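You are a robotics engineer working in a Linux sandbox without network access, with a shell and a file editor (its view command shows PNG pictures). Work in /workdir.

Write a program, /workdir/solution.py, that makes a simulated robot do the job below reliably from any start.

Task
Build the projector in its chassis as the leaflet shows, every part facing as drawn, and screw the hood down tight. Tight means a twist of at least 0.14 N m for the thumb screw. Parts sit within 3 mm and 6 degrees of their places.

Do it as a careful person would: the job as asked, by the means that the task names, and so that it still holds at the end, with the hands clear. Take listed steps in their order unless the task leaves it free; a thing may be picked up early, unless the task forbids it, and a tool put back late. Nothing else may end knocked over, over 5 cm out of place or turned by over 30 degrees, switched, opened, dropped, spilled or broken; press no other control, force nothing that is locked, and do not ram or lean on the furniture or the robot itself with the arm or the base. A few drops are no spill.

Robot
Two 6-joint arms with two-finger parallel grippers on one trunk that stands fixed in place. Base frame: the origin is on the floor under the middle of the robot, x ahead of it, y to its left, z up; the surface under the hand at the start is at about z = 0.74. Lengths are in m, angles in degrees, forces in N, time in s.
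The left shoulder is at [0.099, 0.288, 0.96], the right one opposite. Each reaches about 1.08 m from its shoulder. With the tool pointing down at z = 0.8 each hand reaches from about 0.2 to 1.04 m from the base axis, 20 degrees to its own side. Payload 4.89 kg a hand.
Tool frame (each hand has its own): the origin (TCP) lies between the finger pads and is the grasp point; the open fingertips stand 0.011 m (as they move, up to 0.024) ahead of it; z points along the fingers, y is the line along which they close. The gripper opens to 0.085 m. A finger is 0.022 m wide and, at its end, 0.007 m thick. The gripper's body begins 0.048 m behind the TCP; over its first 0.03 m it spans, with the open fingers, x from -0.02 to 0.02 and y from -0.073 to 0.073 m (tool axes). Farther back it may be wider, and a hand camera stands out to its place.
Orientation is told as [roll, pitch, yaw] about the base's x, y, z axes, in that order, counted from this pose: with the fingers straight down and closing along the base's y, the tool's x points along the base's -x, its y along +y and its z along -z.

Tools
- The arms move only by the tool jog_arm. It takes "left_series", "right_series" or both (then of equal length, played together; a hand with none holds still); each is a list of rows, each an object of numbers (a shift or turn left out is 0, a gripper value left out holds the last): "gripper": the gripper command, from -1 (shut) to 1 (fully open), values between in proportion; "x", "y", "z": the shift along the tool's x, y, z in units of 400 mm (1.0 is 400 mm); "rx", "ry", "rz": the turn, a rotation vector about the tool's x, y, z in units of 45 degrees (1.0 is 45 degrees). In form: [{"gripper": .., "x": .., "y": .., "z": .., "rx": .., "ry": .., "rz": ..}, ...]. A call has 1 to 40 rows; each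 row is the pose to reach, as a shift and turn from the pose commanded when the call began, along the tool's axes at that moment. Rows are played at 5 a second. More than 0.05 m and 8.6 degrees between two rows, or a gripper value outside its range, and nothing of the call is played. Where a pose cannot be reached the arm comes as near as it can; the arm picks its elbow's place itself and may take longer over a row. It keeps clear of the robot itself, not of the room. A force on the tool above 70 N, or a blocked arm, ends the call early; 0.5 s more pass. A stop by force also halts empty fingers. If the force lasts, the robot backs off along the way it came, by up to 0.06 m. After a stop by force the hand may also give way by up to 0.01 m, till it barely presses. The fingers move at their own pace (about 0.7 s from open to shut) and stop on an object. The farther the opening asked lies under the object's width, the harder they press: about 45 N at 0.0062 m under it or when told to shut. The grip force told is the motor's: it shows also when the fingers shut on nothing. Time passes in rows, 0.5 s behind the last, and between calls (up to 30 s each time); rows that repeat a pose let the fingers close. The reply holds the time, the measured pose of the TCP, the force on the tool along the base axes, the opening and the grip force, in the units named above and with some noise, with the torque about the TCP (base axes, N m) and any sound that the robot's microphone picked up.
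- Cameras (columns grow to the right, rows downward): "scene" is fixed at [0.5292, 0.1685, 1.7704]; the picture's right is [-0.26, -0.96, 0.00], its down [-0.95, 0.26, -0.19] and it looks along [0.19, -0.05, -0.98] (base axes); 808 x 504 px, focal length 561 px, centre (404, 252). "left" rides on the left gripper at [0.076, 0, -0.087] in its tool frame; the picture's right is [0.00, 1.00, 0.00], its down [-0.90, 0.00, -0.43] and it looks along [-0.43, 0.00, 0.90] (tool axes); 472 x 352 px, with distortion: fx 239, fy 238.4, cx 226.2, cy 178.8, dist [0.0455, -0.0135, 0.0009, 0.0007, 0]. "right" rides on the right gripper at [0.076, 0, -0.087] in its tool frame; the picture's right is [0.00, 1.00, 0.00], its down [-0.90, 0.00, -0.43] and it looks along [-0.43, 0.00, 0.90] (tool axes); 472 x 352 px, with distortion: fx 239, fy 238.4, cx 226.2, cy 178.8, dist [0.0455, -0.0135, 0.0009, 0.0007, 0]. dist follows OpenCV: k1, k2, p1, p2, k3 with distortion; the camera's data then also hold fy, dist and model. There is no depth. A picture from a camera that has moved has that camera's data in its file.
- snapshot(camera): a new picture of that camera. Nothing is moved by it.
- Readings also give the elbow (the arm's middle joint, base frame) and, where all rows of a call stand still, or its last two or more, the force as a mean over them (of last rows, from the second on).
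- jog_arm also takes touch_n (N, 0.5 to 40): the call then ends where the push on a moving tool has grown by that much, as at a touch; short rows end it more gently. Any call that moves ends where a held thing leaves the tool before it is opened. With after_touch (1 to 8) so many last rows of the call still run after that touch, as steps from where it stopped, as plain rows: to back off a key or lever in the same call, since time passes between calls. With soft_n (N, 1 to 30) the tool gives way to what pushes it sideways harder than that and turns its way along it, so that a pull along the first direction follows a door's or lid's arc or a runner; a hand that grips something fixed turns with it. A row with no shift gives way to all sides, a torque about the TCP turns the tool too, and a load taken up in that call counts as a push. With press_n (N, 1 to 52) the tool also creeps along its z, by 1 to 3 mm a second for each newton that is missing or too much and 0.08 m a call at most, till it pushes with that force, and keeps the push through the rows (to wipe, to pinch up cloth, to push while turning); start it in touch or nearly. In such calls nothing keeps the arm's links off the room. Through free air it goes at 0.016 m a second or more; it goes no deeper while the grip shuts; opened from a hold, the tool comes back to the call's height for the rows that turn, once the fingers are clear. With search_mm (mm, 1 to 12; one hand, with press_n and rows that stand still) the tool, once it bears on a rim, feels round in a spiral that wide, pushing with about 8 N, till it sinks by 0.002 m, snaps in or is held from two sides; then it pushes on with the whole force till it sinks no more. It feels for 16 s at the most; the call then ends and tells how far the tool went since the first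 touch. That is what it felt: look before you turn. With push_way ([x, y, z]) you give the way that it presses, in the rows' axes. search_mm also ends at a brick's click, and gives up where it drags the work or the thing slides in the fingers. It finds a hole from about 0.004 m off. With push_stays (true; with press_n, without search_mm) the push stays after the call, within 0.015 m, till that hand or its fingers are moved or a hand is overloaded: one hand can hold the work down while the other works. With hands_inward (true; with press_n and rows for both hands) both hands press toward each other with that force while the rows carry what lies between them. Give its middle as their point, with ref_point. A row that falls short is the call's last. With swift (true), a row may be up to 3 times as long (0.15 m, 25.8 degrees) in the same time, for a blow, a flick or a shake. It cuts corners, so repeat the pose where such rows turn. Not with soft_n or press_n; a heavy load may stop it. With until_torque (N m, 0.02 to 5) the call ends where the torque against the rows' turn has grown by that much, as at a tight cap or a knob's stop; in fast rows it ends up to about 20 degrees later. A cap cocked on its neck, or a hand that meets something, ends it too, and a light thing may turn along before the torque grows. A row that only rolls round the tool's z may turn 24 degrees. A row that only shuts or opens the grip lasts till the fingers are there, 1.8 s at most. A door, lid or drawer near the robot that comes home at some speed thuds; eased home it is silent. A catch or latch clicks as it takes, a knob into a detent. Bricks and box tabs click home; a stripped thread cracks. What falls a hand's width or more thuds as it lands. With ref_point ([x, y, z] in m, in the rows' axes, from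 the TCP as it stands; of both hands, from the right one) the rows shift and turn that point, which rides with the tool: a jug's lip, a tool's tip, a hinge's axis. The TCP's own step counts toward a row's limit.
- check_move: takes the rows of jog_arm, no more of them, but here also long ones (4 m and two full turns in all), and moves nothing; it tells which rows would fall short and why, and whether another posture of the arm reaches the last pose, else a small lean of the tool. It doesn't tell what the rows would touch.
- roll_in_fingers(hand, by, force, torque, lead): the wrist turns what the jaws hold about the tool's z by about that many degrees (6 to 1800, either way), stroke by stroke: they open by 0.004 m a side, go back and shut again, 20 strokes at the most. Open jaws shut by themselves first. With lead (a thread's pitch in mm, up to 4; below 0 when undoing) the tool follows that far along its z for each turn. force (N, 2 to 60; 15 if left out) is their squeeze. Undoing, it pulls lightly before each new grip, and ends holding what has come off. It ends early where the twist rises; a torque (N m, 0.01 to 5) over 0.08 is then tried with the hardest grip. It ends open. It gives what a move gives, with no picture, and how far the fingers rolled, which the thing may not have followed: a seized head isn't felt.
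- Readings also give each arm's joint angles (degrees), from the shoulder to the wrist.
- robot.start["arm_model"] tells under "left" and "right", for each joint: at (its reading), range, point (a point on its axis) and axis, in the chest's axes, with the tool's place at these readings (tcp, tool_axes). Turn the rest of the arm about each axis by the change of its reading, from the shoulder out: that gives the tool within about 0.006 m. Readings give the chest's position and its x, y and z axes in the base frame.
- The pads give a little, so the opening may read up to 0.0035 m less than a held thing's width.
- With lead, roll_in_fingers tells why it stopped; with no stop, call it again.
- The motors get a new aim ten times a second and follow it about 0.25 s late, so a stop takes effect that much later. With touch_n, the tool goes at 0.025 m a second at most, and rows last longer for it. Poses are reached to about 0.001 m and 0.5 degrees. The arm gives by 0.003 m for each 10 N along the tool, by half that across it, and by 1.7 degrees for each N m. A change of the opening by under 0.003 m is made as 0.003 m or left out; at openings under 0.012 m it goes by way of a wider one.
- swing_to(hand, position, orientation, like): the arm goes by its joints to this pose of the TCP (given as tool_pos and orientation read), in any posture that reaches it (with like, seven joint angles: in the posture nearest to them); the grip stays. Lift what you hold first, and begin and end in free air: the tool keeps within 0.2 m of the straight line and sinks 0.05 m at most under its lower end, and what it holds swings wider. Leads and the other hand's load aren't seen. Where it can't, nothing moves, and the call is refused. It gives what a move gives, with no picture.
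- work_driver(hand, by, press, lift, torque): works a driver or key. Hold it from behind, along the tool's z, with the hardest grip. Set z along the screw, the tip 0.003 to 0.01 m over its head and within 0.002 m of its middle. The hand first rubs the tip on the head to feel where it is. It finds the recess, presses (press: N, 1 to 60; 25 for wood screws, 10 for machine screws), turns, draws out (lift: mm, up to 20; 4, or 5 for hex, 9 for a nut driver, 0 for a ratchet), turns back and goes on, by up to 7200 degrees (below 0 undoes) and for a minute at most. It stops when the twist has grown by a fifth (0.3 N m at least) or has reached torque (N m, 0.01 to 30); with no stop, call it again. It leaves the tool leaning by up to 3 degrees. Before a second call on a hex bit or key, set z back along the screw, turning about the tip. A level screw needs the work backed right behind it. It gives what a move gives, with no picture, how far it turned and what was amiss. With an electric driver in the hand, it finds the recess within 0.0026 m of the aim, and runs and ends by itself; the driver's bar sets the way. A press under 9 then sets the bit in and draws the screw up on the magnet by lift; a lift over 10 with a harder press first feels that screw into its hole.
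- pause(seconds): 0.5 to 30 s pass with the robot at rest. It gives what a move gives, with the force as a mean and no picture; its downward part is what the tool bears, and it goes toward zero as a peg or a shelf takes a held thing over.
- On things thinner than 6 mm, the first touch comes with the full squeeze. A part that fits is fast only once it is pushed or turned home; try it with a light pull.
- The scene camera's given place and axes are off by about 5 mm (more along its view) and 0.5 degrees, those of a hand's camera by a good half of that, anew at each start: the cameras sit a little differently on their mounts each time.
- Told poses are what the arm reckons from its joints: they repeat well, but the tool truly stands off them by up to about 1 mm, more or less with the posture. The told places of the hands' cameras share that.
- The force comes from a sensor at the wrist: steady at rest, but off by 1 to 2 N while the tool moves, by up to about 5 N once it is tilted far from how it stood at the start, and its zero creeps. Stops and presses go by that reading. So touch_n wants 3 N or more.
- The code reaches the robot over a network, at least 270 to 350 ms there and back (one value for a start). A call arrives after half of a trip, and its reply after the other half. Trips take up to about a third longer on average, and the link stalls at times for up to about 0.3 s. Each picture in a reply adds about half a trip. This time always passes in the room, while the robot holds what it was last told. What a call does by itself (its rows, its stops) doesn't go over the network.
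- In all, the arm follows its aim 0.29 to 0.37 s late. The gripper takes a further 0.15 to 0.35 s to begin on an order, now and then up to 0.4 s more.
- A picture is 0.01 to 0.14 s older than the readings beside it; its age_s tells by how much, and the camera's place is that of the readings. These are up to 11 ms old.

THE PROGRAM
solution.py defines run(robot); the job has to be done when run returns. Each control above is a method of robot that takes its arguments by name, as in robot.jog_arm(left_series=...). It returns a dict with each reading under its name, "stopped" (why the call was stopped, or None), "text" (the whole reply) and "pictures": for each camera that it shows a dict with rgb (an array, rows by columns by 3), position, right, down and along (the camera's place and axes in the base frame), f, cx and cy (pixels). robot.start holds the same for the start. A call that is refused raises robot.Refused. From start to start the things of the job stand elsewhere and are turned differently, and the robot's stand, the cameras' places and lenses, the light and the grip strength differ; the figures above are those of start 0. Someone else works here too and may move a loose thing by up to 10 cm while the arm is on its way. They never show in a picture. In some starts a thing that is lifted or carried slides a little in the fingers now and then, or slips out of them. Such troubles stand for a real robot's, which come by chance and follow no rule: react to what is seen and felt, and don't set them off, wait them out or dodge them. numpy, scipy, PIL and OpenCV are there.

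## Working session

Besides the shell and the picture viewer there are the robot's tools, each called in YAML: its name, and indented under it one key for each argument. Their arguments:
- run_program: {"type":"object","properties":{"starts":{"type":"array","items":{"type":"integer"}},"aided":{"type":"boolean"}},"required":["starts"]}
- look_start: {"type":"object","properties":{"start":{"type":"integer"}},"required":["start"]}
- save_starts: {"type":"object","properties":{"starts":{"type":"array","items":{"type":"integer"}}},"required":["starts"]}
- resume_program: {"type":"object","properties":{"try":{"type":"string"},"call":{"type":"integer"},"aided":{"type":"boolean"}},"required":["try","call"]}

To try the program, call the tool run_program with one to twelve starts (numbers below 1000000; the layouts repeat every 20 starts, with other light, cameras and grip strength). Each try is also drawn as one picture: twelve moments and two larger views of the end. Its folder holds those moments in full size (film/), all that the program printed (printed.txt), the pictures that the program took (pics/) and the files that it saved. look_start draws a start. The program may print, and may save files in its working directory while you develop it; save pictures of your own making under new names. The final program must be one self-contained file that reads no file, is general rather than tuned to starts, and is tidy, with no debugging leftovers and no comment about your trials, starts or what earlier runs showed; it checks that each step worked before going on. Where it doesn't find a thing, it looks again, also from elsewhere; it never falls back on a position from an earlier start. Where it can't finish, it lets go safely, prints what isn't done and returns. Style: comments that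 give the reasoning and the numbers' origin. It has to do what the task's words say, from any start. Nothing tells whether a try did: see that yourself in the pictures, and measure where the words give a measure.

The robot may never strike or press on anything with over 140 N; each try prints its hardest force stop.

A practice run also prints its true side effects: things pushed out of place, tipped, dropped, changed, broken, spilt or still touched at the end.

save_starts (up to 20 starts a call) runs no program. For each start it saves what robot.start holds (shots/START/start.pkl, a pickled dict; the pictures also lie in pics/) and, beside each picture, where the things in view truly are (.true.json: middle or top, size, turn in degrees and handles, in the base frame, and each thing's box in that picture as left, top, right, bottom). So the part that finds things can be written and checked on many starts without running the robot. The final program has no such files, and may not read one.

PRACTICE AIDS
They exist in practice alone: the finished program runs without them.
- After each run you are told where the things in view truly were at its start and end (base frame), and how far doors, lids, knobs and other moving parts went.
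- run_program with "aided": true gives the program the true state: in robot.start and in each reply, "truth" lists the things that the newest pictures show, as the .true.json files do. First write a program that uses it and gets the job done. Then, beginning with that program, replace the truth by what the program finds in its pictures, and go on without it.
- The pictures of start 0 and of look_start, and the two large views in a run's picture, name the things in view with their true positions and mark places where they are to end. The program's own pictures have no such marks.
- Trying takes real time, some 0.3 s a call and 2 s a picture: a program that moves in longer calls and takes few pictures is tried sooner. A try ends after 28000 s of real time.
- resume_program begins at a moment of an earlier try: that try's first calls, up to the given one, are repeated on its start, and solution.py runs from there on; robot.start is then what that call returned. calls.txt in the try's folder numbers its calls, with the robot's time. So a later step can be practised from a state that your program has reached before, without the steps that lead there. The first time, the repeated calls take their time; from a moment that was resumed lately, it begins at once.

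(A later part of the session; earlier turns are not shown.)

```bash
cd /workdir && wc -l dev/src/*.py dev/*.py
```

```text
    20 dev/src/00_head.py
   215 dev/src/10_geometry.py
   254 dev/src/20_things.py
   326 dev/src/30_vision.py
   249 dev/src/40_space.py
   162 dev/src/50_arm.py
   347 dev/src/60_job.py
    29 dev/ba.py
     9 dev/build.py
    95 dev/harness.py
    49 dev/lib0.py
    32 dev/meas1.py
    38 dev/meas2.py
    93 dev/meas_core.py
    16 dev/mont.py
    60 dev/off.py
    24 dev/ortho.py
    22 dev/replay.py
  1584 dev/sol.py
     5 dev/t1.py
    20 dev/t2.py
    13 dev/tc.py
  3662 total
```

```bash
cd /workdir && cat dev/src/00_head.py dev/src/10_geometry.py dev/src/20_things.py
```

```text
"""Builds the projector of the leaflet in its chassis and screws the hood down.

The program knows what each thing looks like, as a few convex solids with their colours,
but not where it is. It finds the things with the hand cameras: first by colour, then to a
fraction of a millimetre by their edges. Each part is then brought to its seat by one loop:
look where it is, plan a grip that suits both that place and the seat, carry it, and look
again. The same loop serves when a part has been moved, has slipped out of the fingers, or
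has to be put down and taken anew because no single grip will do.

Lengths are in mm and angles in degrees, except in the calls to the robot.
"""
import itertools
from collections import namedtuple
from functools import cached_property, lru_cache

import cv2
import numpy as np
from scipy.optimize import linear_sum_assignment
from scipy.spatial import ConvexHull, cKDTree
from scipy.spatial.transform import Rotation
X, Y, Z = np.eye(3)
LOT = np.random.default_rng(0)


# ---------------------------------------------------------------------------
# Poses (4 x 4 matrices) and shapes
# ---------------------------------------------------------------------------

def pose(at=(0, 0, 0), turn=(0, 0, 0)):
    """The pose with this origin and this rotation vector, or a stack of such poses."""
    at, turn = np.broadcast_arrays(at, turn)
    result = np.tile(np.eye(4), at.shape[:-1] + (1, 1))
    result[..., :3, :3] = Rotation.from_rotvec(np.array(turn, float), degrees=True).as_matrix()
    result[..., :3, 3] = at
    return result


def inverse(frame):
    return np.linalg.inv(frame)


def carry(frame, points):
    """Points given in a frame, in that frame's parent."""
    return np.asarray(points) @ frame[:3, :3].T + frame[:3, 3]


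def carry_each(frames, points):
    """The same for a stack of frames: one row of points for each."""
    return points @ frames[:, :3, :3].transpose(0, 2, 1) + frames[:, None, :3, 3]


def moved(frame, shift=(0, 0, 0), turn=(0, 0, 0)):
    """A pose shifted along, and turned in place about, its parent's axes."""
    result = pose(frame[..., :3, 3] + shift, turn)
    result[..., :3, :3] = result[..., :3, :3] @ frame[..., :3, :3]
    return result


def difference(start, end):
    """The shift and turn with which `moved` takes start to end."""
    turn = Rotation.from_matrix(end[:3, :3] @ start[:3, :3].T).as_rotvec(degrees=True)
    return end[:3, 3] - start[:3, 3], turn


def apart(start, end):
    """The distance and the angle between two poses."""
    return tuple(float(np.linalg.norm(v)) for v in difference(start, end))


def unit(vectors):
    return vectors / np.maximum(np.linalg.norm(vectors, axis=-1, keepdims=True), 1e-9)


def angle(a, b):
    return np.degrees(np.arccos(np.clip(np.sum(unit(a) * unit(b), axis=-1), -1, 1)))


def turn_onto(a, b):
    """The shortest rotation vector that takes direction a to direction b."""
    axis = np.cross(a, b)
    if np.linalg.norm(axis) < 1e-9:
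        axis = np.cross(a, np.eye(3)[np.argmin(np.abs(a))])
    return unit(axis) * angle(a, b)


class Solid:
    """The convex hull of some corners, in one paint."""

    def __init__(self, corners, paint):
        self.corners = np.asarray(corners, float)
        self.paint = paint

    def at(self, frame):
        return Solid(carry(frame, self.corners), self.paint)

    @cached_property
    def faces_and_edges(self):
        """Face planes, and edges as (corner, corner, face, face)."""
        hull = ConvexHull(self.corners)
        planes, face = np.unique(hull.equations.round(4) + 0.0, axis=0, return_inverse=True)
        edges = [(*np.delete(hull.simplices[i], k), face[i], face[j])
                 for i, row in enumerate(hull.neighbors) for k, j in enumerate(row)
                 if face[i] < face[j]]
        return planes, np.array(edges)


def span(size):
    """A pair is taken as it is, a number as a width about zero."""
    return (-size / 2, size / 2) if np.isscalar(size) else size


def prism(outline, heights, paint, axis=2):
    """An outline drawn out along an axis; it is given in the two axes that follow that one."""
    return Solid(np.roll([(h, *p) for h in span(heights) for p in outline], axis, axis=1), paint)


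def box(x, y, z, paint):
    return prism(list(itertools.product(span(x), span(y))), z, paint)


def rod(radius, heights, paint, centre=(0, 0), axis=2, sides=20):
    turns = np.arange(sides) * 2 * np.pi / sides
    return prism(np.c_[np.cos(turns), np.sin(turns)] * radius + centre, heights, paint, axis)


def slab(length, width, radius, heights, paint):
    """A box whose upright edges are rounded."""
    turns = np.radians([0, 22.5, 45, 67.5, 90])
    arc = np.c_[np.cos(turns), np.sin(turns)] * radius + (length / 2 - radius, width / 2 - radius)
    return prism(np.vstack([arc * s for s in itertools.product((1, -1), repeat=2)]), heights, paint)


def all_round(count):
    """Directions spread evenly over the sphere, along a spiral with the golden angle."""
    z = 1 - (2 * np.arange(count) + 1) / count
    turn = np.arange(count) * np.pi * (3 - 5 ** 0.5)
    return np.c_[np.sqrt(1 - z ** 2) * np.cos(turn), np.sqrt(1 - z ** 2) * np.sin(turn), z]


SIGHT_LINES = cKDTree(all_round(150))
ASPECT_POINTS = 96
Edges = namedtuple('Edges', 'points tangents normals crease')
Aspects = namedtuple('Aspects', 'points normals paints area')


class Shape:
    """A rigid body made of solids."""

    def __init__(self, solids, spacing=1.5):
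        self.solids = solids
        self.spacing = spacing
        self.corners = np.vstack([s.corners for s in solids])
        self.radius = np.linalg.norm(self.corners, axis=1).max()
        self.middles = np.array([s.corners.mean(axis=0) for s in solids])
        self.radii = np.array([np.linalg.norm(s.corners - m, axis=1).max()
                               for s, m in zip(solids, self.middles)])

    @cached_property
    def edges(self):
        """Points along all edges, each with its edge's direction and its two faces' normals."""
        rows = []
        for solid in self.solids:
            planes, edges = solid.faces_and_edges
            for i, j, left, right in edges:
                a, b = solid.corners[[i, j]]
                count = max(1, round(np.linalg.norm(b - a) / self.spacing))
                rows += [(a + (b - a) * (k + 0.5) / count, b - a, planes[left, :3], planes[right, :3])
                         for k in range(count)]
        rows = np.array(rows)
        # The facets of a round surface meet at under 35 degrees; they only show as its outline.
        return Edges(rows[:, 0], unit(rows[:, 1]), rows[:, 2:], angle(rows[:, 2], rows[:, 3]) > 35)

    @cached_property
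    def skin(self):
        """Points all over the surface, at most two spacings apart."""
        step = 2 * self.spacing
        points = []
        for solid in self.solids:
            axes = [np.linspace(low, high, int(np.ceil((high - low) / step)) + 1)
                    for low, high in zip(solid.corners.min(axis=0), solid.corners.max(axis=0))]
            grid = np.stack(np.meshgrid(*axes), axis=-1).reshape(-1, 3)
            planes = solid.faces_and_edges[0]
            heights = grid @ planes[:, :3].T + planes[:, 3]
            face, height = heights.argmax(axis=1), heights.max(axis=1)
            near = (height > -0.7 * step) & (height < 0.3 * step)
            points.append((grid - height[:, None] * planes[face, :3])[near])
        return np.vstack(points)

    @cached_property
    def aspects(self):
        """From each of SIGHT_LINES: evenly spread points of what shows, and its area."""
        steps = np.linspace(-self.radius, self.radius, 40)
        grid = np.stack(np.meshgrid(steps, steps, [0]), axis=-1).reshape(-1, 3)
        rows = []
        for line in SIGHT_LINES.data:
            eye = 20 * self.radius * line
            rays = unit(carry(pose(turn=turn_onto(Z, line)), grid) - eye)
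            hits = cast(eye, rays, [(self, pose())])
            found = np.flatnonzero(hits.body == 0)
            some = LOT.permutation(found[np.linspace(0, len(found) - 1, ASPECT_POINTS).astype(int)])
            rows.append((eye + rays[some] * hits.distance[some, None], hits.normal[some],
                         hits.paint[some], len(found) * (steps[1] - steps[0]) ** 2))
        return Aspects(*map(np.array, zip(*rows)))


Hits = namedtuple('Hits', 'distance body paint normal')


def cast(eye, rays, bodies):
    """What unit rays from one point hit first among (shape, pose) pairs."""
    count = len(rays)
    hits = Hits(np.full(count, np.inf), np.full(count, -1), np.zeros(count, int), np.tile(Z, (count, 1)))
    for number, (shape, frame) in enumerate(bodies):
        start = carry(inverse(frame), eye)
        near = np.flatnonzero(start @ start - (rays @ (frame[:3, 3] - eye)) ** 2 < shape.radius ** 2)
        if not len(near):
            continue
        local = rays[near] @ frame[:3, :3]
        for solid, middle, radius in zip(shape.solids, shape.middles - start, shape.radii):
            some = np.flatnonzero((local @ middle) ** 2 > middle @ middle - radius ** 2)
            if not len(some):
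                continue
            planes = solid.faces_and_edges[0]
            slope = planes[:, :3] @ local[some].T + 1e-12
            reach = -(planes[:, :3] @ start + planes[:, 3])[:, None] / slope
            entries = np.where(slope < 0, reach, -np.inf)
            entry = entries.max(axis=0)
            hit = ((entry > 0) & (entry < np.where(slope > 0, reach, np.inf).min(axis=0))
                   & (entry < hits.distance[near[some]]))
            index = near[some[hit]]
            hits.distance[index] = entry[hit]
            hits.body[index] = number
            hits.paint[index] = PAINT_NUMBER[solid.paint]
            hits.normal[index] = planes[entries[:, hit].argmax(axis=0), :3] @ frame[:3, :3].T
    return hits
# ---------------------------------------------------------------------------
# What the things look like
# ---------------------------------------------------------------------------

# Colours are those of pictures scaled so that the table has its colour below. Each paint has
# the RGB of faces that look up and of upright ones, which get less light, and for each of them
# the scatter of brightness and of hue (as logarithms). Bare metal mirrors its surroundings.
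PAINTS = {
    'unknown': (((100, 100, 100), 1.00, 0.50), ((100, 100, 100), 1.00, 0.50)),
    'table': (((90, 130, 160), 0.20, 0.04), ((90, 130, 160), 0.20, 0.04)),
    'gripper': (((50, 50, 50), 0.40, 0.06), ((40, 40, 40), 0.40, 0.06)),
    'yellow': (((215, 175, 60), 0.20, 0.08), ((140, 110, 40), 0.30, 0.10)),
    'chassis': (((85, 85, 90), 0.25, 0.05), ((45, 45, 48), 0.30, 0.05)),
    'brass': (((210, 165, 50), 0.30, 0.15), ((110, 85, 20), 0.45, 0.20)),
    'steel': (((220, 220, 220), 0.25, 0.05), ((100, 115, 130), 0.40, 0.12)),
    'dark': (((30, 32, 35), 0.45, 0.12), ((30, 32, 35), 0.45, 0.12)),
    'white': (((225, 225, 220), 0.15, 0.04), ((160, 160, 155), 0.25, 0.05)),
    'print': (((210, 210, 205), 0.25, 0.05), ((160, 160, 155), 0.35, 0.05)),
    'black': (((62, 62, 62), 0.25, 0.05), ((36, 36, 36), 0.30, 0.05)),
    'grey': (((110, 110, 115), 0.25, 0.05), ((75, 75, 80), 0.30, 0.05)),
    'blue': (((60, 100, 175), 0.20, 0.07), ((40, 68, 125), 0.25, 0.07)),
    'orange': (((220, 120, 50), 0.20, 0.10), ((135, 70, 30), 0.30, 0.10)),
    'red': (((200, 60, 60), 0.20, 0.10), ((120, 36, 36), 0.30, 0.10)),
    'green': (((55, 125, 65), 0.20, 0.08), ((33, 75, 39), 0.30, 0.08)),
    'ribbed': (((170, 170, 165), 0.25, 0.10), ((135, 135, 130), 0.30, 0.10)),
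    'screen': (((70, 55, 20), 0.45, 0.20), ((70, 55, 20), 0.45, 0.20)),
    'silver': (((170, 170, 160), 0.50, 0.20), ((150, 140, 110), 0.60, 0.35)),
    'led': (((230, 200, 40), 0.20, 0.12), ((200, 175, 35), 0.30, 0.12)),
}
PAINT_NUMBER = {name: number for number, name in enumerate(PAINTS)}
TINTS = [tint for pair in PAINTS.values() for tint in pair]
TINT_COLOURS = np.array([colour for colour, _, _ in TINTS], float)

# All sizes below were measured in close pictures and agree with the gripper's readings.
# Edges are a little rounded, which makes a block look this much smaller than it is.
ROUNDING = 0.5
FLOOR = 10          # the chassis floor over the table, as it lies in its jig
POSTS = ((85, 52), (-85, -52))
RACK_FLOOR, RACK_SLOTS = 4.7, (-80, -40, 0, 40, 80)
HOOD_HEIGHT = 51
PITCH, THREAD_LENGTH = 0.8, 5       # M5; a screw drops into its post till this much is left to turn
SCREW_HOME = HOOD_HEIGHT / 2 + 9    # the middle of a tight screw's head over that of the hood

# The seats in the chassis: place, turn, the part's foot and the height of the guides round it.
# The light goes along +x from the lamp to the mirror, and from there along -y through the lens.
SEATS = {
    'lamp': ((-76, 28), 0, (28, 44), 10),
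    'funnel': ((-39, 28), 0, (32, 46), 10),
    'first fresnel lens': ((-6, 28), 0, (5, 52), 16),
    'second fresnel lens': ((36, 28), 0, (5, 52), 16),
    'picture panel': ((15, 28), 0, (5, 52), 16),
    'mirror': ((68, 28), 45, (5, 52), 16),
    'lens unit': ((68, -40), 0, (32, 28), 8),
    'board': ((2, -46), 90, (5, 56), 16),
    'fan': ((-56, -34), 0, (12, 40), 10),
}


def block(size, paint):
    return box(*(np.array(size) - ROUNDING), paint)


def guides(frame, foot, height, play, paint):
    """The two U-shaped guides, with chamfered mouths, that hold the ends of a part."""
    wall, arm, chamfer = 2.5, 5.6, (1.2, 2.5)
    x, y = np.array(foot) / 2 + play

    def section(inner, side):
        return np.array([(inner, 0), (inner + wall, 0), (inner + wall, height),
                         (inner + chamfer[0], height), (inner, height - chamfer[1])]) * (side, 1)

    solids = []
    for end in (1, -1):
        solids.append(prism(section(y, end), 2 * (x + wall), paint, axis=0))
        solids += [prism(section(x, side)[:, ::-1], (end * (y - play - arm), end * (y + wall)), paint, axis=1)
                   for side in (1, -1)]
    return [solid.at(frame) for solid in solids]


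def framed(paint, *pane):
    """A plate of 5 x 52 x 44: a pane in a frame of 5 mm bars."""
    return [*pane, *(box(4.7, 51.7, (17 * s, 21.85 * s), paint) for s in (1, -1)),
            *(box(4.7, (21 * s, 25.85 * s), 43.7, paint) for s in (1, -1))]


def turns_about(axis, count):
    return pose(turn=np.outer(np.arange(count) * 360 / count, axis))


HALF_TURNS = pose(turn=[0 * Z, 180 * Z, 180 * X, 180 * Y])
QUARTER_TURNS = pose(turn=Rotation.create_group('O').as_rotvec(degrees=True))
ALL_SIDES = (Z, -Z, X, -X, Y, -Y)

# A way to grip: between the two faces of a box (centre, size) that lie across one axis.
Clamp = namedtuple('Clamp', 'axis size centre cost', defaults=((0, 0, 0), 0))


class Kind:
    """A sort of thing.

    `alike` are the turns that leave it looking the same, `sides` the directions in it that can
    point up while it rests on the table; the first one does when it stands as it should, and
    the first `steady` of them are fit to put it down on.
    """

    def __init__(self, solids, alike=HALF_TURNS[:1], sides=(Z,), clamps=(), spacing=1.5, steady=6):
        self.shape = Shape(solids, spacing)
        self.alike = alike
        self.sides, self.steady = np.array(sides), steady
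        self.clamps = clamps

    def resting(self, side):
        """Its pose on a table at z = 0 with that side up."""
        return pose(-Z * (self.shape.corners @ side).min(), turn_onto(side, Z))


def block_kind(solids, size, costs, alike=HALF_TURNS[:1]):
    """A part that can lie on any side and be gripped across any axis."""
    return Kind(solids, alike, ALL_SIDES, [Clamp(axis, size, cost=cost) for axis, cost in enumerate(costs)])


# The jig is known by the dark chassis in it, for which a patch stands in till that has been found.
JIG = Kind([slab(244, 168, 8, (0, 6), 'yellow'), box(196, 130, (6, 9), 'chassis'),
            *(box(219, (71 * s, 76.5 * s), (6, 10), 'yellow') for s in (1, -1)),
            *(box((104 * s, 109.5 * s), (39.5 * t, 76.5 * t), (6, 10), 'yellow')
              for s in (1, -1) for t in (1, -1)),
            *(rod(4, (6, 9), 'steel', (115 * s, 0)) for s in (1, -1))],
           HALF_TURNS[:2], spacing=3)
CHASSIS = Kind([slab(204, 138, 7.6, (6, FLOOR), 'chassis'),
                *(box(180, (62.5 * s, 63.7 * s), (FLOOR, 17), 'chassis') for s in (1, -1)),
                *(box((95.4 * s, 96.6 * s), 112, (FLOOR, 17), 'chassis') for s in (1, -1)),
                *(rod(6.5, (FLOOR, 58), 'brass', post) for post in POSTS),
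                *(rod(3.8, (57, 58.02), 'dark', post) for post in POSTS),
                *(guide for place, turn, foot, height in SEATS.values()
                  for guide in guides(pose((*place, FLOOR), turn * Z), foot, height, 0.5, 'chassis'))],
               spacing=2.5)
RACK = Kind([slab(200, 72, 4, (0, RACK_FLOOR), 'yellow'),
             *(guide for x in RACK_SLOTS
               for guide in guides(pose((x, 0, RACK_FLOOR)), (5, 56 if x == 80 else 52), 12.2, 0.8, 'yellow'))],
            spacing=2.5)
STAND = Kind([slab(80, 32, 4, (0, 3), 'yellow'),
              *(rod(7, (3, 19), 'yellow', (x, 0)) for x in (25, -25)),
              *(rod(3, (18, 19.02), 'dark', (x, 0)) for x in (25, -25))], HALF_TURNS[:2])
LEAFLET = Kind([prism([(-96, 0), (96, 0), (48, 264)], 420, 'print', axis=0)], spacing=6)
BIN = Kind([prism([(0, -70), (0, 70), (65, 70), (65, -40), (33, -70)], 95, 'yellow', axis=1)], spacing=4)

# The parts have their origin in the middle and their axes as they stand in an unturned seat.
LAMP = block_kind([box((8, 13.7), 43.6, 42, 'steel'), box((-12.5, 8), 42, 39, 'dark'),
                   *(box((-14, 8), (y - 1, y + 1), 42, 'steel') for y in range(-21, 22, 6)),
                   box((13, 14), 18, (-7.8, 10.2), 'white'), rod(6.2, (13, 14.2), 'led', (0, 1.2), axis=0)],
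                  (28, 44, 42), (0.3, 0, 0.3))
FUNNEL = block_kind([block((32, 46, 43), 'blue'),
                     prism([(-9, 9), (-9, -9), (11.2, 0)], (21, 21.5), 'white'),
                     box((15, 15.8), 42, (-18, 18.3), 'white'), box((-15, -15.8), 15, (-7.2, 8.7), 'white')],
                    (32, 46, 43), (0.6, 0, 0.1))
# Plates are best taken by their edges: that spares the pane and shows it to the hand's camera.
PLATE = (5, 52, 44), (0.5, 0, 0.1)
FRESNEL = block_kind(framed('white', box(3, 48, 40, 'ribbed')), *PLATE, HALF_TURNS)
PANEL = block_kind(framed('orange', box(3, 48, 40, 'screen')), *PLATE, HALF_TURNS)
MIRROR = block_kind(framed('red', box((0, 1.5), 48, 40, 'red'), box((-1.5, 0), 48, 40, 'silver')),
                    *PLATE, HALF_TURNS[[0, 2]])
CHIPS = (((-16, -2), (-4, 10.5)), ((5, 15), (4, 10.5)), ((6, 14), (-9, -0.5)), ((-18, -2), (-14, -9.5)))
BOARD = block_kind([box(4.7, 55.7, 39.7, 'green'), *(box((2, 2.6), y, z, 'black') for y, z in CHIPS)],
                   (5, 56, 40), (0.5, 0, 0.1))
LENS = Kind([block((31.8, 28, 41), 'black'), rod(11.7, (-13, -38), 'black', (1.5, 0), axis=1),
             rod(11, (13, 13.8), 'dark', (1.5, 0), axis=1)],
            sides=(Z, -Z, X, -X, -Y),
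            clamps=[Clamp(0, (32, 28, 41)), Clamp(2, (32, 28, 41), cost=0.1),
                    Clamp(1, (22, 52, 22), (0, -12, 1.5), 0.4)])
FAN = block_kind([block((12, 40, 40), 'black'), rod(18, 11.6, 'dark', axis=0), rod(7.5, 12, 'grey', axis=0)],
                 (12, 40, 40), (0.5, 0, 0),
                 np.vstack([turns_about(X, 4) @ half for half in HALF_TURNS[:2]]))
HOOD = Kind([slab(203.3, 137.4, 7.1, 50.8, 'white'), box(78, 14.4, (25, 43.2), 'grey'),
             *(rod(2.9, (25, 25.42), 'dark', post) for post in POSTS),
             box((54.3, 81.5), (-68, -68.72), (-25.4, 11), 'dark'),
             *(box((x - 0.9, x + 1.4), (-68, -68.72), (-12.5, 12.7), 'dark') for x in range(-78, -35, 6))],
            clamps=[Clamp(1, (80, 16, 18), (0, 0, 34.5))], spacing=2.5)
# A screw's origin is the middle of its head. It may lie on its rim, or on its rim and its tip.
SCREW = Kind([rod(10.7, 11.6, 'brass'), rod(5.8, (-9, -5), 'brass'), rod(2.1, (-22, -9), 'brass')],
             turns_about(Z, 24), (X, -Z, unit(np.array([1.8, 0, 1]))), [Clamp(1, (2, 22, 12))],
             spacing=1, steady=1)


class Thing:
    def __init__(self, name, kind, holder=None, seat=None):
        self.name, self.kind, self.shape = name, kind, kind.shape
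        self.holder, self.seat = holder, seat   # what it belongs in, and its pose there
        self.pose = None        # where it was last known to be, in the base frame
        self.astray = False     # whether it is known to be there no more
        self.mishaps = 0        # what is added to the cost of grips that have failed on it


# ---------------------------------------------------------------------------
# What the robot looks like
# ---------------------------------------------------------------------------

WIDE_OPEN = 85
PAD_WIDTH, PAD_LENGTH = 22, 37.5
CAMERA_AT = np.array([76, 0, -87])


def fingertip(gap):
    """How far the fingertips stand ahead of the TCP; they swing on links of 57.5 mm."""
    return np.sqrt(57.5 ** 2 - (gap / 2 - 5.6) ** 2) - 33


@lru_cache(None)
def gripper(gap, gape=0):
    """The fingers and the rest of the hand, with the room that they take in opening by `gape` a side."""
    inner, outer, tip = gap / 2, gap / 2 + gape, fingertip(gap)
    root = tip - PAD_LENGTH
    knuckle = np.array([(inner + 1, root), (outer + 14, root), (outer + 28, root - 5.5), (outer + 31, root - 10.5),
                        (61, -65), (66, -92), (35, -95), (7, -85)])
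    fingers, body = [], []
    for s in (1, -1):
        fingers += [box(PAD_WIDTH, (s * inner, s * (outer + 7.5)), (root, tip), 'gripper'),
                    box(14, (s * (outer + 7.5), s * (outer + 13.5)), (root, tip - 6), 'gripper')]
        body.append(prism(knuckle * (s, 1), 36, 'gripper', axis=0))
    body += [prism([(21, -48), (-21, -48), (40, -100), (-40, -100)], 30, 'gripper', axis=0),
             rod(38, (-125, -100), 'gripper', sides=12), box((-56, -28), 40, (-120, -82), 'gripper')]
    camera = [box((60, 96), 26, (-116, -80), 'gripper'), box((30, 60), 26, (-125, -100), 'gripper')]
    return Hand(Shape(fingers, 2), Shape(body + camera, 6), Shape(fingers + body))


Hand = namedtuple('Hand', 'fingers body in_view')
Posture = namedtuple('Posture', 'stretch roll possible links')
FULL_STRETCH = 817      # upper arm and forearm, from the arm model
LINK_RADIUS = 58


def posture(side, tools):
    """How the left (side 1) or right (-1) arm stands for a stack of tool poses.

    The lengths are those of the arm model: the wrist lies 242 behind the TCP, 100 from the
    joint before it, and 134 beside the plane of the upper arm and forearm.
    """
    shoulder = np.array([60, 420 * side, 960])
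    along = tools[:, :3, 2]
    wrist = tools[:, :3, 3] - 242 * along - shoulder
    radius = np.maximum(np.hypot(wrist[:, 0], wrist[:, 1]), 135)
    heading = np.arctan2(wrist[:, 1], wrist[:, 0]) + side * np.arcsin(134 / radius)
    across = np.c_[-np.sin(heading), np.cos(heading), 0 * heading]
    link = unit(np.cross(along, across))
    joint = wrist - 100 * link
    forearm = joint + 134 * side * across
    stretch = np.linalg.norm(forearm, axis=1)
    roll = side * np.degrees(np.arctan2(-np.sum(link * tools[:, :3, 1], axis=1),
                                        -np.sum(link * tools[:, :3, 0], axis=1)))
    # The last joint ends at 175 degrees; an arm drawn in too far would meet itself or the trunk.
    possible = ((stretch < FULL_STRETCH - 3) & (np.abs(roll) < 171)
                & (np.hypot(forearm[:, 0], forearm[:, 1]) > 215) & (wrist[:, 0] > 220))
    links = np.stack([wrist + 90 * along, wrist + 45 * along, wrist, joint, (joint + forearm) / 2,
                      *(forearm * share for share in (1, 0.88, 0.76))], axis=1)
    return Posture(stretch, roll, possible, links + shoulder)
```

```bash
cd /workdir && cat dev/src/30_vision.py
```

```text
# ---------------------------------------------------------------------------
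# Finding a known shape in pictures
# ---------------------------------------------------------------------------

def looks(colours):
    """Brightness and two hues as logarithms; the 15 keeps the grain of dark pixels in bounds."""
    mix = np.array([[1 / 3, 0.7, -0.4], [1 / 3, 0, 0.8], [1 / 3, -0.7, -0.4]], 'f4')
    return np.log(np.asarray(colours, 'f4') + 15) @ mix


TINT_LOOKS = looks(TINT_COLOURS)
TINT_SCATTER = np.array([(bright, hue, hue) for _, bright, hue in TINTS], 'f4')
TINT_PEAK = -np.log(TINT_SCATTER).sum(axis=1)


def tint_of(paint, upness):
    return 2 * paint + (upness < 0.5)


def likelihood(seen, tint):
    """The log density of these looks on that tint, with wide tails for shadows and glints."""
    off = (seen - TINT_LOOKS[tint]) / TINT_SCATTER[tint]
    return TINT_PEAK[tint] - 4 * np.log1p(np.einsum('...i,...i', off, off) / 5)


def vote(with_thing, without):
    """From -1 to 1: how much better a pixel is explained with a thing than without it.

    Either way it could show something that isn't known yet; hence the lower bounds.
    """
    return np.clip((np.maximum(with_thing, 0) - np.maximum(without, 1)) / 3, -1, 1)


class View:
    """A picture of a hand's camera, freed of distortion, colour cast and exposure."""

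    def __init__(self, picture, arm):
        self.arm, self.tool, self.hand = arm, arm.pose, gripper(round(arm.gap)).in_view
        axes = Rotation.from_matrix(np.c_[picture['right'], picture['down'], picture['along']])
        self.told = pose(1000 * np.array(picture['position']), axes.as_rotvec(degrees=True))
        # The told centre counts from the corner of the first pixel, OpenCV from its middle.
        self.focal, self.centre = picture['f'], np.array([picture['cx'], picture['cy']]) - 0.5
        self.size = np.array(picture['rgb'].shape[1::-1])
        lens, ideal = (np.array([[self.focal, 0, self.centre[0]], [0, fy, self.centre[1]], [0, 0, 1]])
                       for fy in (picture.get('fy', self.focal), self.focal))
        maps = cv2.initUndistortRectifyMap(lens, np.array(picture.get('dist', np.zeros(5))), None, ideal,
                                           tuple(self.size), cv2.CV_32FC1)
        rgb = cv2.remap(picture['rgb'], *maps, cv2.INTER_LANCZOS4, borderMode=cv2.BORDER_REPLICATE)
        bluish = np.linalg.norm((looks(rgb) - TINT_LOOKS[2 * PAINT_NUMBER['table']])[..., 1:], axis=2) < 0.12
        if bluish.mean() > 0.05:
            arm.gain = TINT_COLOURS[2 * PAINT_NUMBER['table']] / np.median(rgb[bluish], axis=0)
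        self.rgb = cv2.GaussianBlur((rgb * arm.gain).astype('f4'), (0, 0), 0.5)
        self.looks = looks(self.rgb)

    @property
    def pose(self):
        return self.told @ self.arm.mount

    @property
    def eye(self):
        return self.pose[:3, 3]

    def project(self, points):
        local = carry(inverse(self.pose), points)
        return local[..., :2] / np.maximum(local[..., 2:], 1) * self.focal + self.centre

    def rays(self, pixels):
        return unit(np.c_[(pixels - self.centre) / self.focal, np.ones(len(pixels))]) @ self.pose[:3, :3].T

    def cast(self, pixels, bodies):
        return cast(self.eye, self.rays(pixels), bodies + [(self.hand, self.tool)])

    def at(self, layer, pixels):
        """A picture-sized array's values at these pixels, or at the border nearest to them."""
        column, row = np.moveaxis(np.clip(pixels + 0.5, 0, self.size - 1).astype(int), -1, 0)
        return layer[row, column]

    def grid(self):
        """The middles of the picture's blocks of 2 x 2 pixels."""
        return np.stack(np.meshgrid(*(np.arange(0.5, n, 2) for n in self.size)), axis=-1).reshape(-1, 2)

    def spread(self, values):
        """Values for `grid` as a picture-sized array."""
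        return values.reshape(-1, (self.size[0] + 1) // 2).repeat(2, axis=0).repeat(2, axis=1)

    @cached_property
    def clear(self):
        """How far each pixel sees before the hand, with a margin, is in the way; 0 at the border."""
        clear = cv2.erode(self.spread(self.cast(self.grid(), []).distance).astype('f4'), np.ones((9, 9)))
        clear[:6] = clear[-6:] = clear[:, :10] = clear[:, -12:] = 0
        return clear

    def table_points(self, level):
        """Places at that level where the picture shows a patch of bare table."""
        bare = likelihood(self.looks, 2 * PAINT_NUMBER['table']) > 4
        rows, columns = np.nonzero(cv2.morphologyEx(bare.astype('u1'), cv2.MORPH_OPEN, np.ones((15, 15))))
        rays = self.rays(np.c_[columns, rows][::7])
        rays = rays[rays[:, 2] < -0.6]
        return self.eye + rays * (level - self.eye[2]) / rays[:, 2:]


class Outline:
    """The edges of a shape that a view should show, with the step of colour across each."""

    def __init__(self, view, shape, frame, others):
        self.view, self.shape = view, shape
        edges = shape.edges
        points = carry(frame, edges.points)
        distance = np.linalg.norm(view.eye - points, axis=1)
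        facing = np.einsum('nkj,nj->nk', edges.normals @ frame[:3, :3].T, view.eye - points) > 0
        self.index = np.flatnonzero(np.where(edges.crease, facing.any(axis=1), facing.sum(axis=1) == 1)
                                    & (view.at(view.clear, view.project(points)) > distance))
        _, pixels, across, _ = self.drawn(frame)
        hits = view.cast(np.vstack([pixels, pixels + 0.6 * across, pixels - 0.6 * across]),
                         [(shape, frame)] + others)
        up = np.clip(hits.normal[:, 2:], 0, 1)
        colours = up * TINT_COLOURS[2 * hits.paint] + (1 - up) * TINT_COLOURS[2 * hits.paint + 1]
        on, ahead, behind = np.split(hits.distance, 3)
        _, colour_ahead, colour_behind = np.split(colours, 3)
        # Whatever lies beyond an edge is a little in its shade.
        step = (colour_ahead * np.where(ahead > behind + 3, 0.8, 1)[:, None]
                - colour_behind * np.where(behind > ahead + 3, 0.8, 1)[:, None])
        shows = (on > distance[self.index] - 0.3) & (np.linalg.norm(step, axis=1) > 15)
        self.index, self.step = self.index[shows], step[shows]

    def drawn(self, frame):
        """The edge points, their pixels, the direction across the edge there, and its length in pixels."""
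        edges = self.shape.edges
        points = carry(frame, edges.points[self.index])
        pixels = self.view.project(points)
        along = self.view.project(points + 0.1 * edges.tangents[self.index] @ frame[:3, :3].T) - pixels
        return (points, pixels, unit(along)[:, ::-1] * (1, -1),
                10 * self.shape.spacing * np.linalg.norm(along, axis=1))

    def find(self, pixels, across, reach):
        """How many pixels off the expected step really lies, and how plain it is (0 to 1)."""
        offsets = np.arange(-reach - 1, reach + 1.1, 0.5)
        line = pixels[:, None] + offsets[:, None] * across[:, None]
        beside = across[:, None, ::-1] * (1, -1)
        profile = np.mean([cv2.remap(self.view.rgb, (line + k * beside).astype('f4'), None, cv2.INTER_CUBIC)
                           for k in (-1, 0, 1)], axis=0)
        slope = np.einsum('nsc,nc->ns', profile[:, 2:] - profile[:, :-2], unit(self.step))
        before, here, after, offsets = slope[:, :-2], slope[:, 1:-1], slope[:, 2:], offsets[2:-2]
        # Grain alone gives slopes of up to 3 levels a pixel.
        merit = np.where((here >= before) & (here > after) & (here > 3),
                         np.sqrt(np.abs(here)) * np.exp(-(offsets / reach) ** 2), 0)
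        best = np.arange(len(merit)), merit.argmax(axis=1)
        before, here, after = before[best], here[best], after[best]
        # A parabola through three samples gives the fraction of a pixel.
        offset = offsets[best[1]] + 0.25 * (before - after) / np.minimum(before - 2 * here + after, -1e-6)
        found = merit[best] > 0
        return np.where(found, offset, reach), np.where(found, np.clip(here / 20, 0, 1), 0)


FROM_AFAR, FROM_NEAR = (8, 4, 2), (3, 1.5)


def fit(shape, guess, views, others, doubt, reaches=FROM_NEAR, mount_of=None):
    """The pose near a guess at which the shape's edges lie on those of the pictures.

    `doubt` is how far the guess may be off in x, y, z and in the turns about them. Edges are
    sought within each of `reaches` (pixels) in turn. With `mount_of`, the way that arm's camera
    sits on its hand is corrected along with the pose.
    """
    frame = guess
    stiffness = np.r_[doubt, np.full(6, 3 if mount_of else 1e-6)] ** -2.0
    for reach in reaches:
        outlines = [o for o in (Outline(view, shape, frame, others) for view in views) if len(o.index)]
        for _ in range(3):
            normal = np.diag(stiffness)
            pull = -stiffness * np.concatenate([*difference(guess, frame), np.zeros(6)])
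            for outline in outlines:
                camera = outline.view.pose
                points, pixels, across, length = outline.drawn(frame)
                offset, plain = outline.find(pixels, across, reach)
                local = carry(inverse(camera), points)
                in_camera = (np.c_[across, -np.sum(across * local[:, :2], axis=1) / local[:, 2]]
                             * outline.view.focal / local[:, 2:])
                in_base = in_camera @ camera[:3, :3].T
                slopes = np.c_[in_base, np.radians(np.cross(points - frame[:3, 3], in_base)),
                               -in_camera, -np.radians(np.cross(local, in_camera))]
                # Neighbouring pixels err together: eight of them count as one measurement.
                weight = plain * length / 8 / (1 + (3 * offset / reach) ** 2)
                normal += slopes.T @ (slopes * weight[:, None])
                pull += slopes.T @ (weight * offset)
            step = np.linalg.solve(normal, pull)
            frame = moved(frame, step[:3], step[3:6])
            if mount_of:
                mount_of.mount = mount_of.mount @ pose(step[6:9], step[9:])
    return frame


def colour_support(view, shape, frame, others):
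    """The area of a shape that a view should show, and the mean vote of the pixels there."""
    corners = np.clip(view.project(carry(frame, shape.corners)), 0, view.size - 1)
    low, high = corners.min(axis=0), corners.max(axis=0)
    pixels = np.stack(np.meshgrid(*np.linspace(low, high, 50).T), axis=-1).reshape(-1, 2)
    own = cast(view.eye, view.rays(pixels), [(shape, frame)])
    covered = own.distance < view.at(view.clear, pixels)
    pixels, own = pixels[covered], Hits(*(column[covered] for column in own))
    rest = view.cast(pixels, others)
    shows = own.distance < rest.distance + 2
    if not shows.any():
        return 0, 0
    seen = view.at(view.looks, pixels)
    votes = vote(*(likelihood(seen, tint_of(hits.paint, hits.normal[:, 2])) for hits in (own, rest)))
    depth = own.distance[shows] * (view.rays(pixels[shows]) @ view.pose[:3, 2])
    return np.prod((high - low) / 49) * np.sum((depth / view.focal) ** 2), votes[shows].mean()


def edge_support(view, shape, frame, others):
    """The length of a shape's edges that a view should show, and the share of it that does."""
    outline = Outline(view, shape, frame, others)
    if not len(outline.index):
        return 0, 0
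    _, pixels, across, length = outline.drawn(frame)
    offset, _ = outline.find(pixels, across, 3)
    # Faint edges may get lost in a blurred picture, so they weigh less.
    weight = length * np.minimum(np.linalg.norm(outline.step, axis=1) / 60, 1)
    millimetres = np.linalg.norm(view.eye - frame[:3, 3]) / view.focal
    return weight.sum() * millimetres, np.average(1 / (1 + (offset / 1.2) ** 4), weights=weight + 1e-9)


CLEAR_LEAD = 150    # in a sighting's score: about what the lamp's diode or a board's chip adds to it


class Sighting:
    """How well some views bear out that a shape has a certain pose."""

    def __init__(self, shape, frame, views, others):
        self.pose = frame
        area, votes, length, share = np.array([(*colour_support(view, shape, frame, others),
                                                *edge_support(view, shape, frame, others)) for view in views]).T
        # An edge counts like a strip of colour 4 mm wide, for or against.
        self.score = area @ votes + 4 * length @ (2 * share - 1)
        self.votes, self.share = area @ votes / max(area.sum(), 1), length @ share / max(length.sum(), 1)
        self.worst = share[length >= 0.4 * length.max()].min()
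        self.likely = self.votes > 0.1 and self.share > 0.35
        self.sure = self.votes > 0.1 and self.share > 0.65 and self.worst > 0.45


class Search:
    """Rough poses of a thing by colour alone: many are drawn by lot, the best climb to their peaks."""

    def __init__(self, kind, views, others, level):
        self.kind, self.views, self.level = kind, views, level
        self.backdrops = []
        for view in views:
            hits = view.cast(view.grid(), others)
            explained = likelihood(view.looks, view.spread(tint_of(hits.paint, hits.normal[:, 2])))
            # Beyond the table any colour may turn up, so nothing there counts as a sign.
            explained[view.spread(hits.body < 0)] = 5
            self.backdrops.append((explained, np.minimum(view.spread(hits.distance) + 3, view.clear)))

    def scores(self, frames, points=ASPECT_POINTS, least=-1):
        """The sum of the votes over the area that the thing would cover, none counted under `least`."""
        aspects = self.kind.shape.aspects
        total = np.zeros(len(frames))
        for view, (explained, free) in zip(self.views, self.backdrops):
            towards = np.einsum('ni,nij->nj', unit(view.eye - frames[:, :3, 3]), frames[:, :3, :3])
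            aspect = SIGHT_LINES.query(towards)[1]
            places = carry_each(frames, aspects.points[aspect, :points])
            pixels = view.project(places)
            upness = np.einsum('npj,nj->np', aspects.normals[aspect, :points], frames[:, 2, :3])
            own = likelihood(view.at(view.looks, pixels), tint_of(aspects.paints[aspect, :points], upness))
            shows = np.linalg.norm(places - view.eye, axis=2) < view.at(free, pixels)
            votes = np.maximum(vote(own, view.at(explained, pixels)), least)
            total += aspects.area[aspect] * np.mean(votes * shows, axis=1)
        return total

    def draw(self, places, upright):
        """A pose over each place: resting on the table or, unless upright, maybe on something or askew."""
        count = len(places)
        rests = np.array([self.kind.resting(side) for side in self.kind.sides[:1 if upright else None]])
        frames = (pose(np.c_[places[:, :2], np.full(count, self.level)], np.outer(LOT.uniform(0, 360, count), Z))
                  @ LOT.choice(rests, count))
        if upright:
            return frames
        raised = LOT.random((count, 1)) < 0.5
        return self.above_table(moved(frames, raised * LOT.uniform(0, 60, (count, 1)) * Z,
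                                      raised * LOT.normal(0, 15, (count, 3))))

    def above_table(self, frames):
        lowest = (frames[:, 2, :3] @ self.kind.shape.corners.T).min(axis=1)
        frames[:, 2, 3] = np.maximum(frames[:, 2, 3], self.level - lowest)
        return frames

    def best(self, low, high, upright, count, spacing=None):
        """The likeliest poses between two corners on the table; with a spacing, one to a place."""
        radius = self.kind.shape.radius
        places = LOT.uniform(low, high, (int(np.clip(20 * np.prod(high - low) / radius ** 2, 2000, 20000)), 2))
        # A pose drawn by lot fits only in part, so at first its misses count little against it.
        frames = self.draw(places, upright)
        frames = frames[np.argsort(-self.scores(frames, 16, -0.15))]
        near = np.array([frame[:2, 3] for frame in unlike(self.kind, frames[:300], 6, 0.7 * radius, 180)])
        frames = self.draw(near.repeat(400, axis=0) + LOT.normal(0, radius / 5, (400 * len(near), 2)), upright)
        ranks = np.argsort(-self.scores(frames, 32, -0.6).reshape(len(near), -1), axis=1)
        frames = frames[(ranks[:, :12] + 400 * np.arange(len(near))[:, None]).ravel()]
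        freedom = np.array([[1, 1, 0], [0, 0, 1]]) if upright else np.ones((2, 3))
        for size in np.geomspace(0.25, 0.04, 8 if upright else 14):
            steps = LOT.normal(0, size, (len(frames), 8, 2, 3)) * freedom * [[0.5 * radius], [45]]
            steps[:, 0] = 0
            steps = steps.reshape(-1, 2, 3)
            brood = self.above_table(moved(frames.repeat(8, axis=0), steps[:, 0], steps[:, 1]))
            scores = self.scores(brood).reshape(-1, 8)
            frames = brood[8 * np.arange(len(frames)) + scores.argmax(axis=1)]
        scores = scores.max(axis=1)
        order = np.argsort(-scores)
        frames = frames[order[scores[order] > max(0, 0.3 * scores.max())]]
        return unlike(self.kind, frames, count, *((spacing, 180) if spacing else (radius / 6, 20)))


def turn_between(kind, one, other):
    """The angle between two poses of a thing, as far as it can be told."""
    cosines = (np.einsum('ij,nij->n', other[:3, :3], one[:3, :3] @ kind.alike[:, :3, :3]) - 1) / 2
    return np.degrees(np.arccos(np.clip(cosines.max(), -1, 1)))


def unlike(kind, frames, count, distance, turn):
    """The first so many poses that differ from each other by at least that distance or turn."""
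    kept = []
    for frame in frames:
        if len(kept) < count and all(np.linalg.norm(frame[:3, 3] - other[:3, 3]) > distance
                                     or turn_between(kind, frame, other) > turn for other in kept):
            kept.append(frame)
    return kept
```

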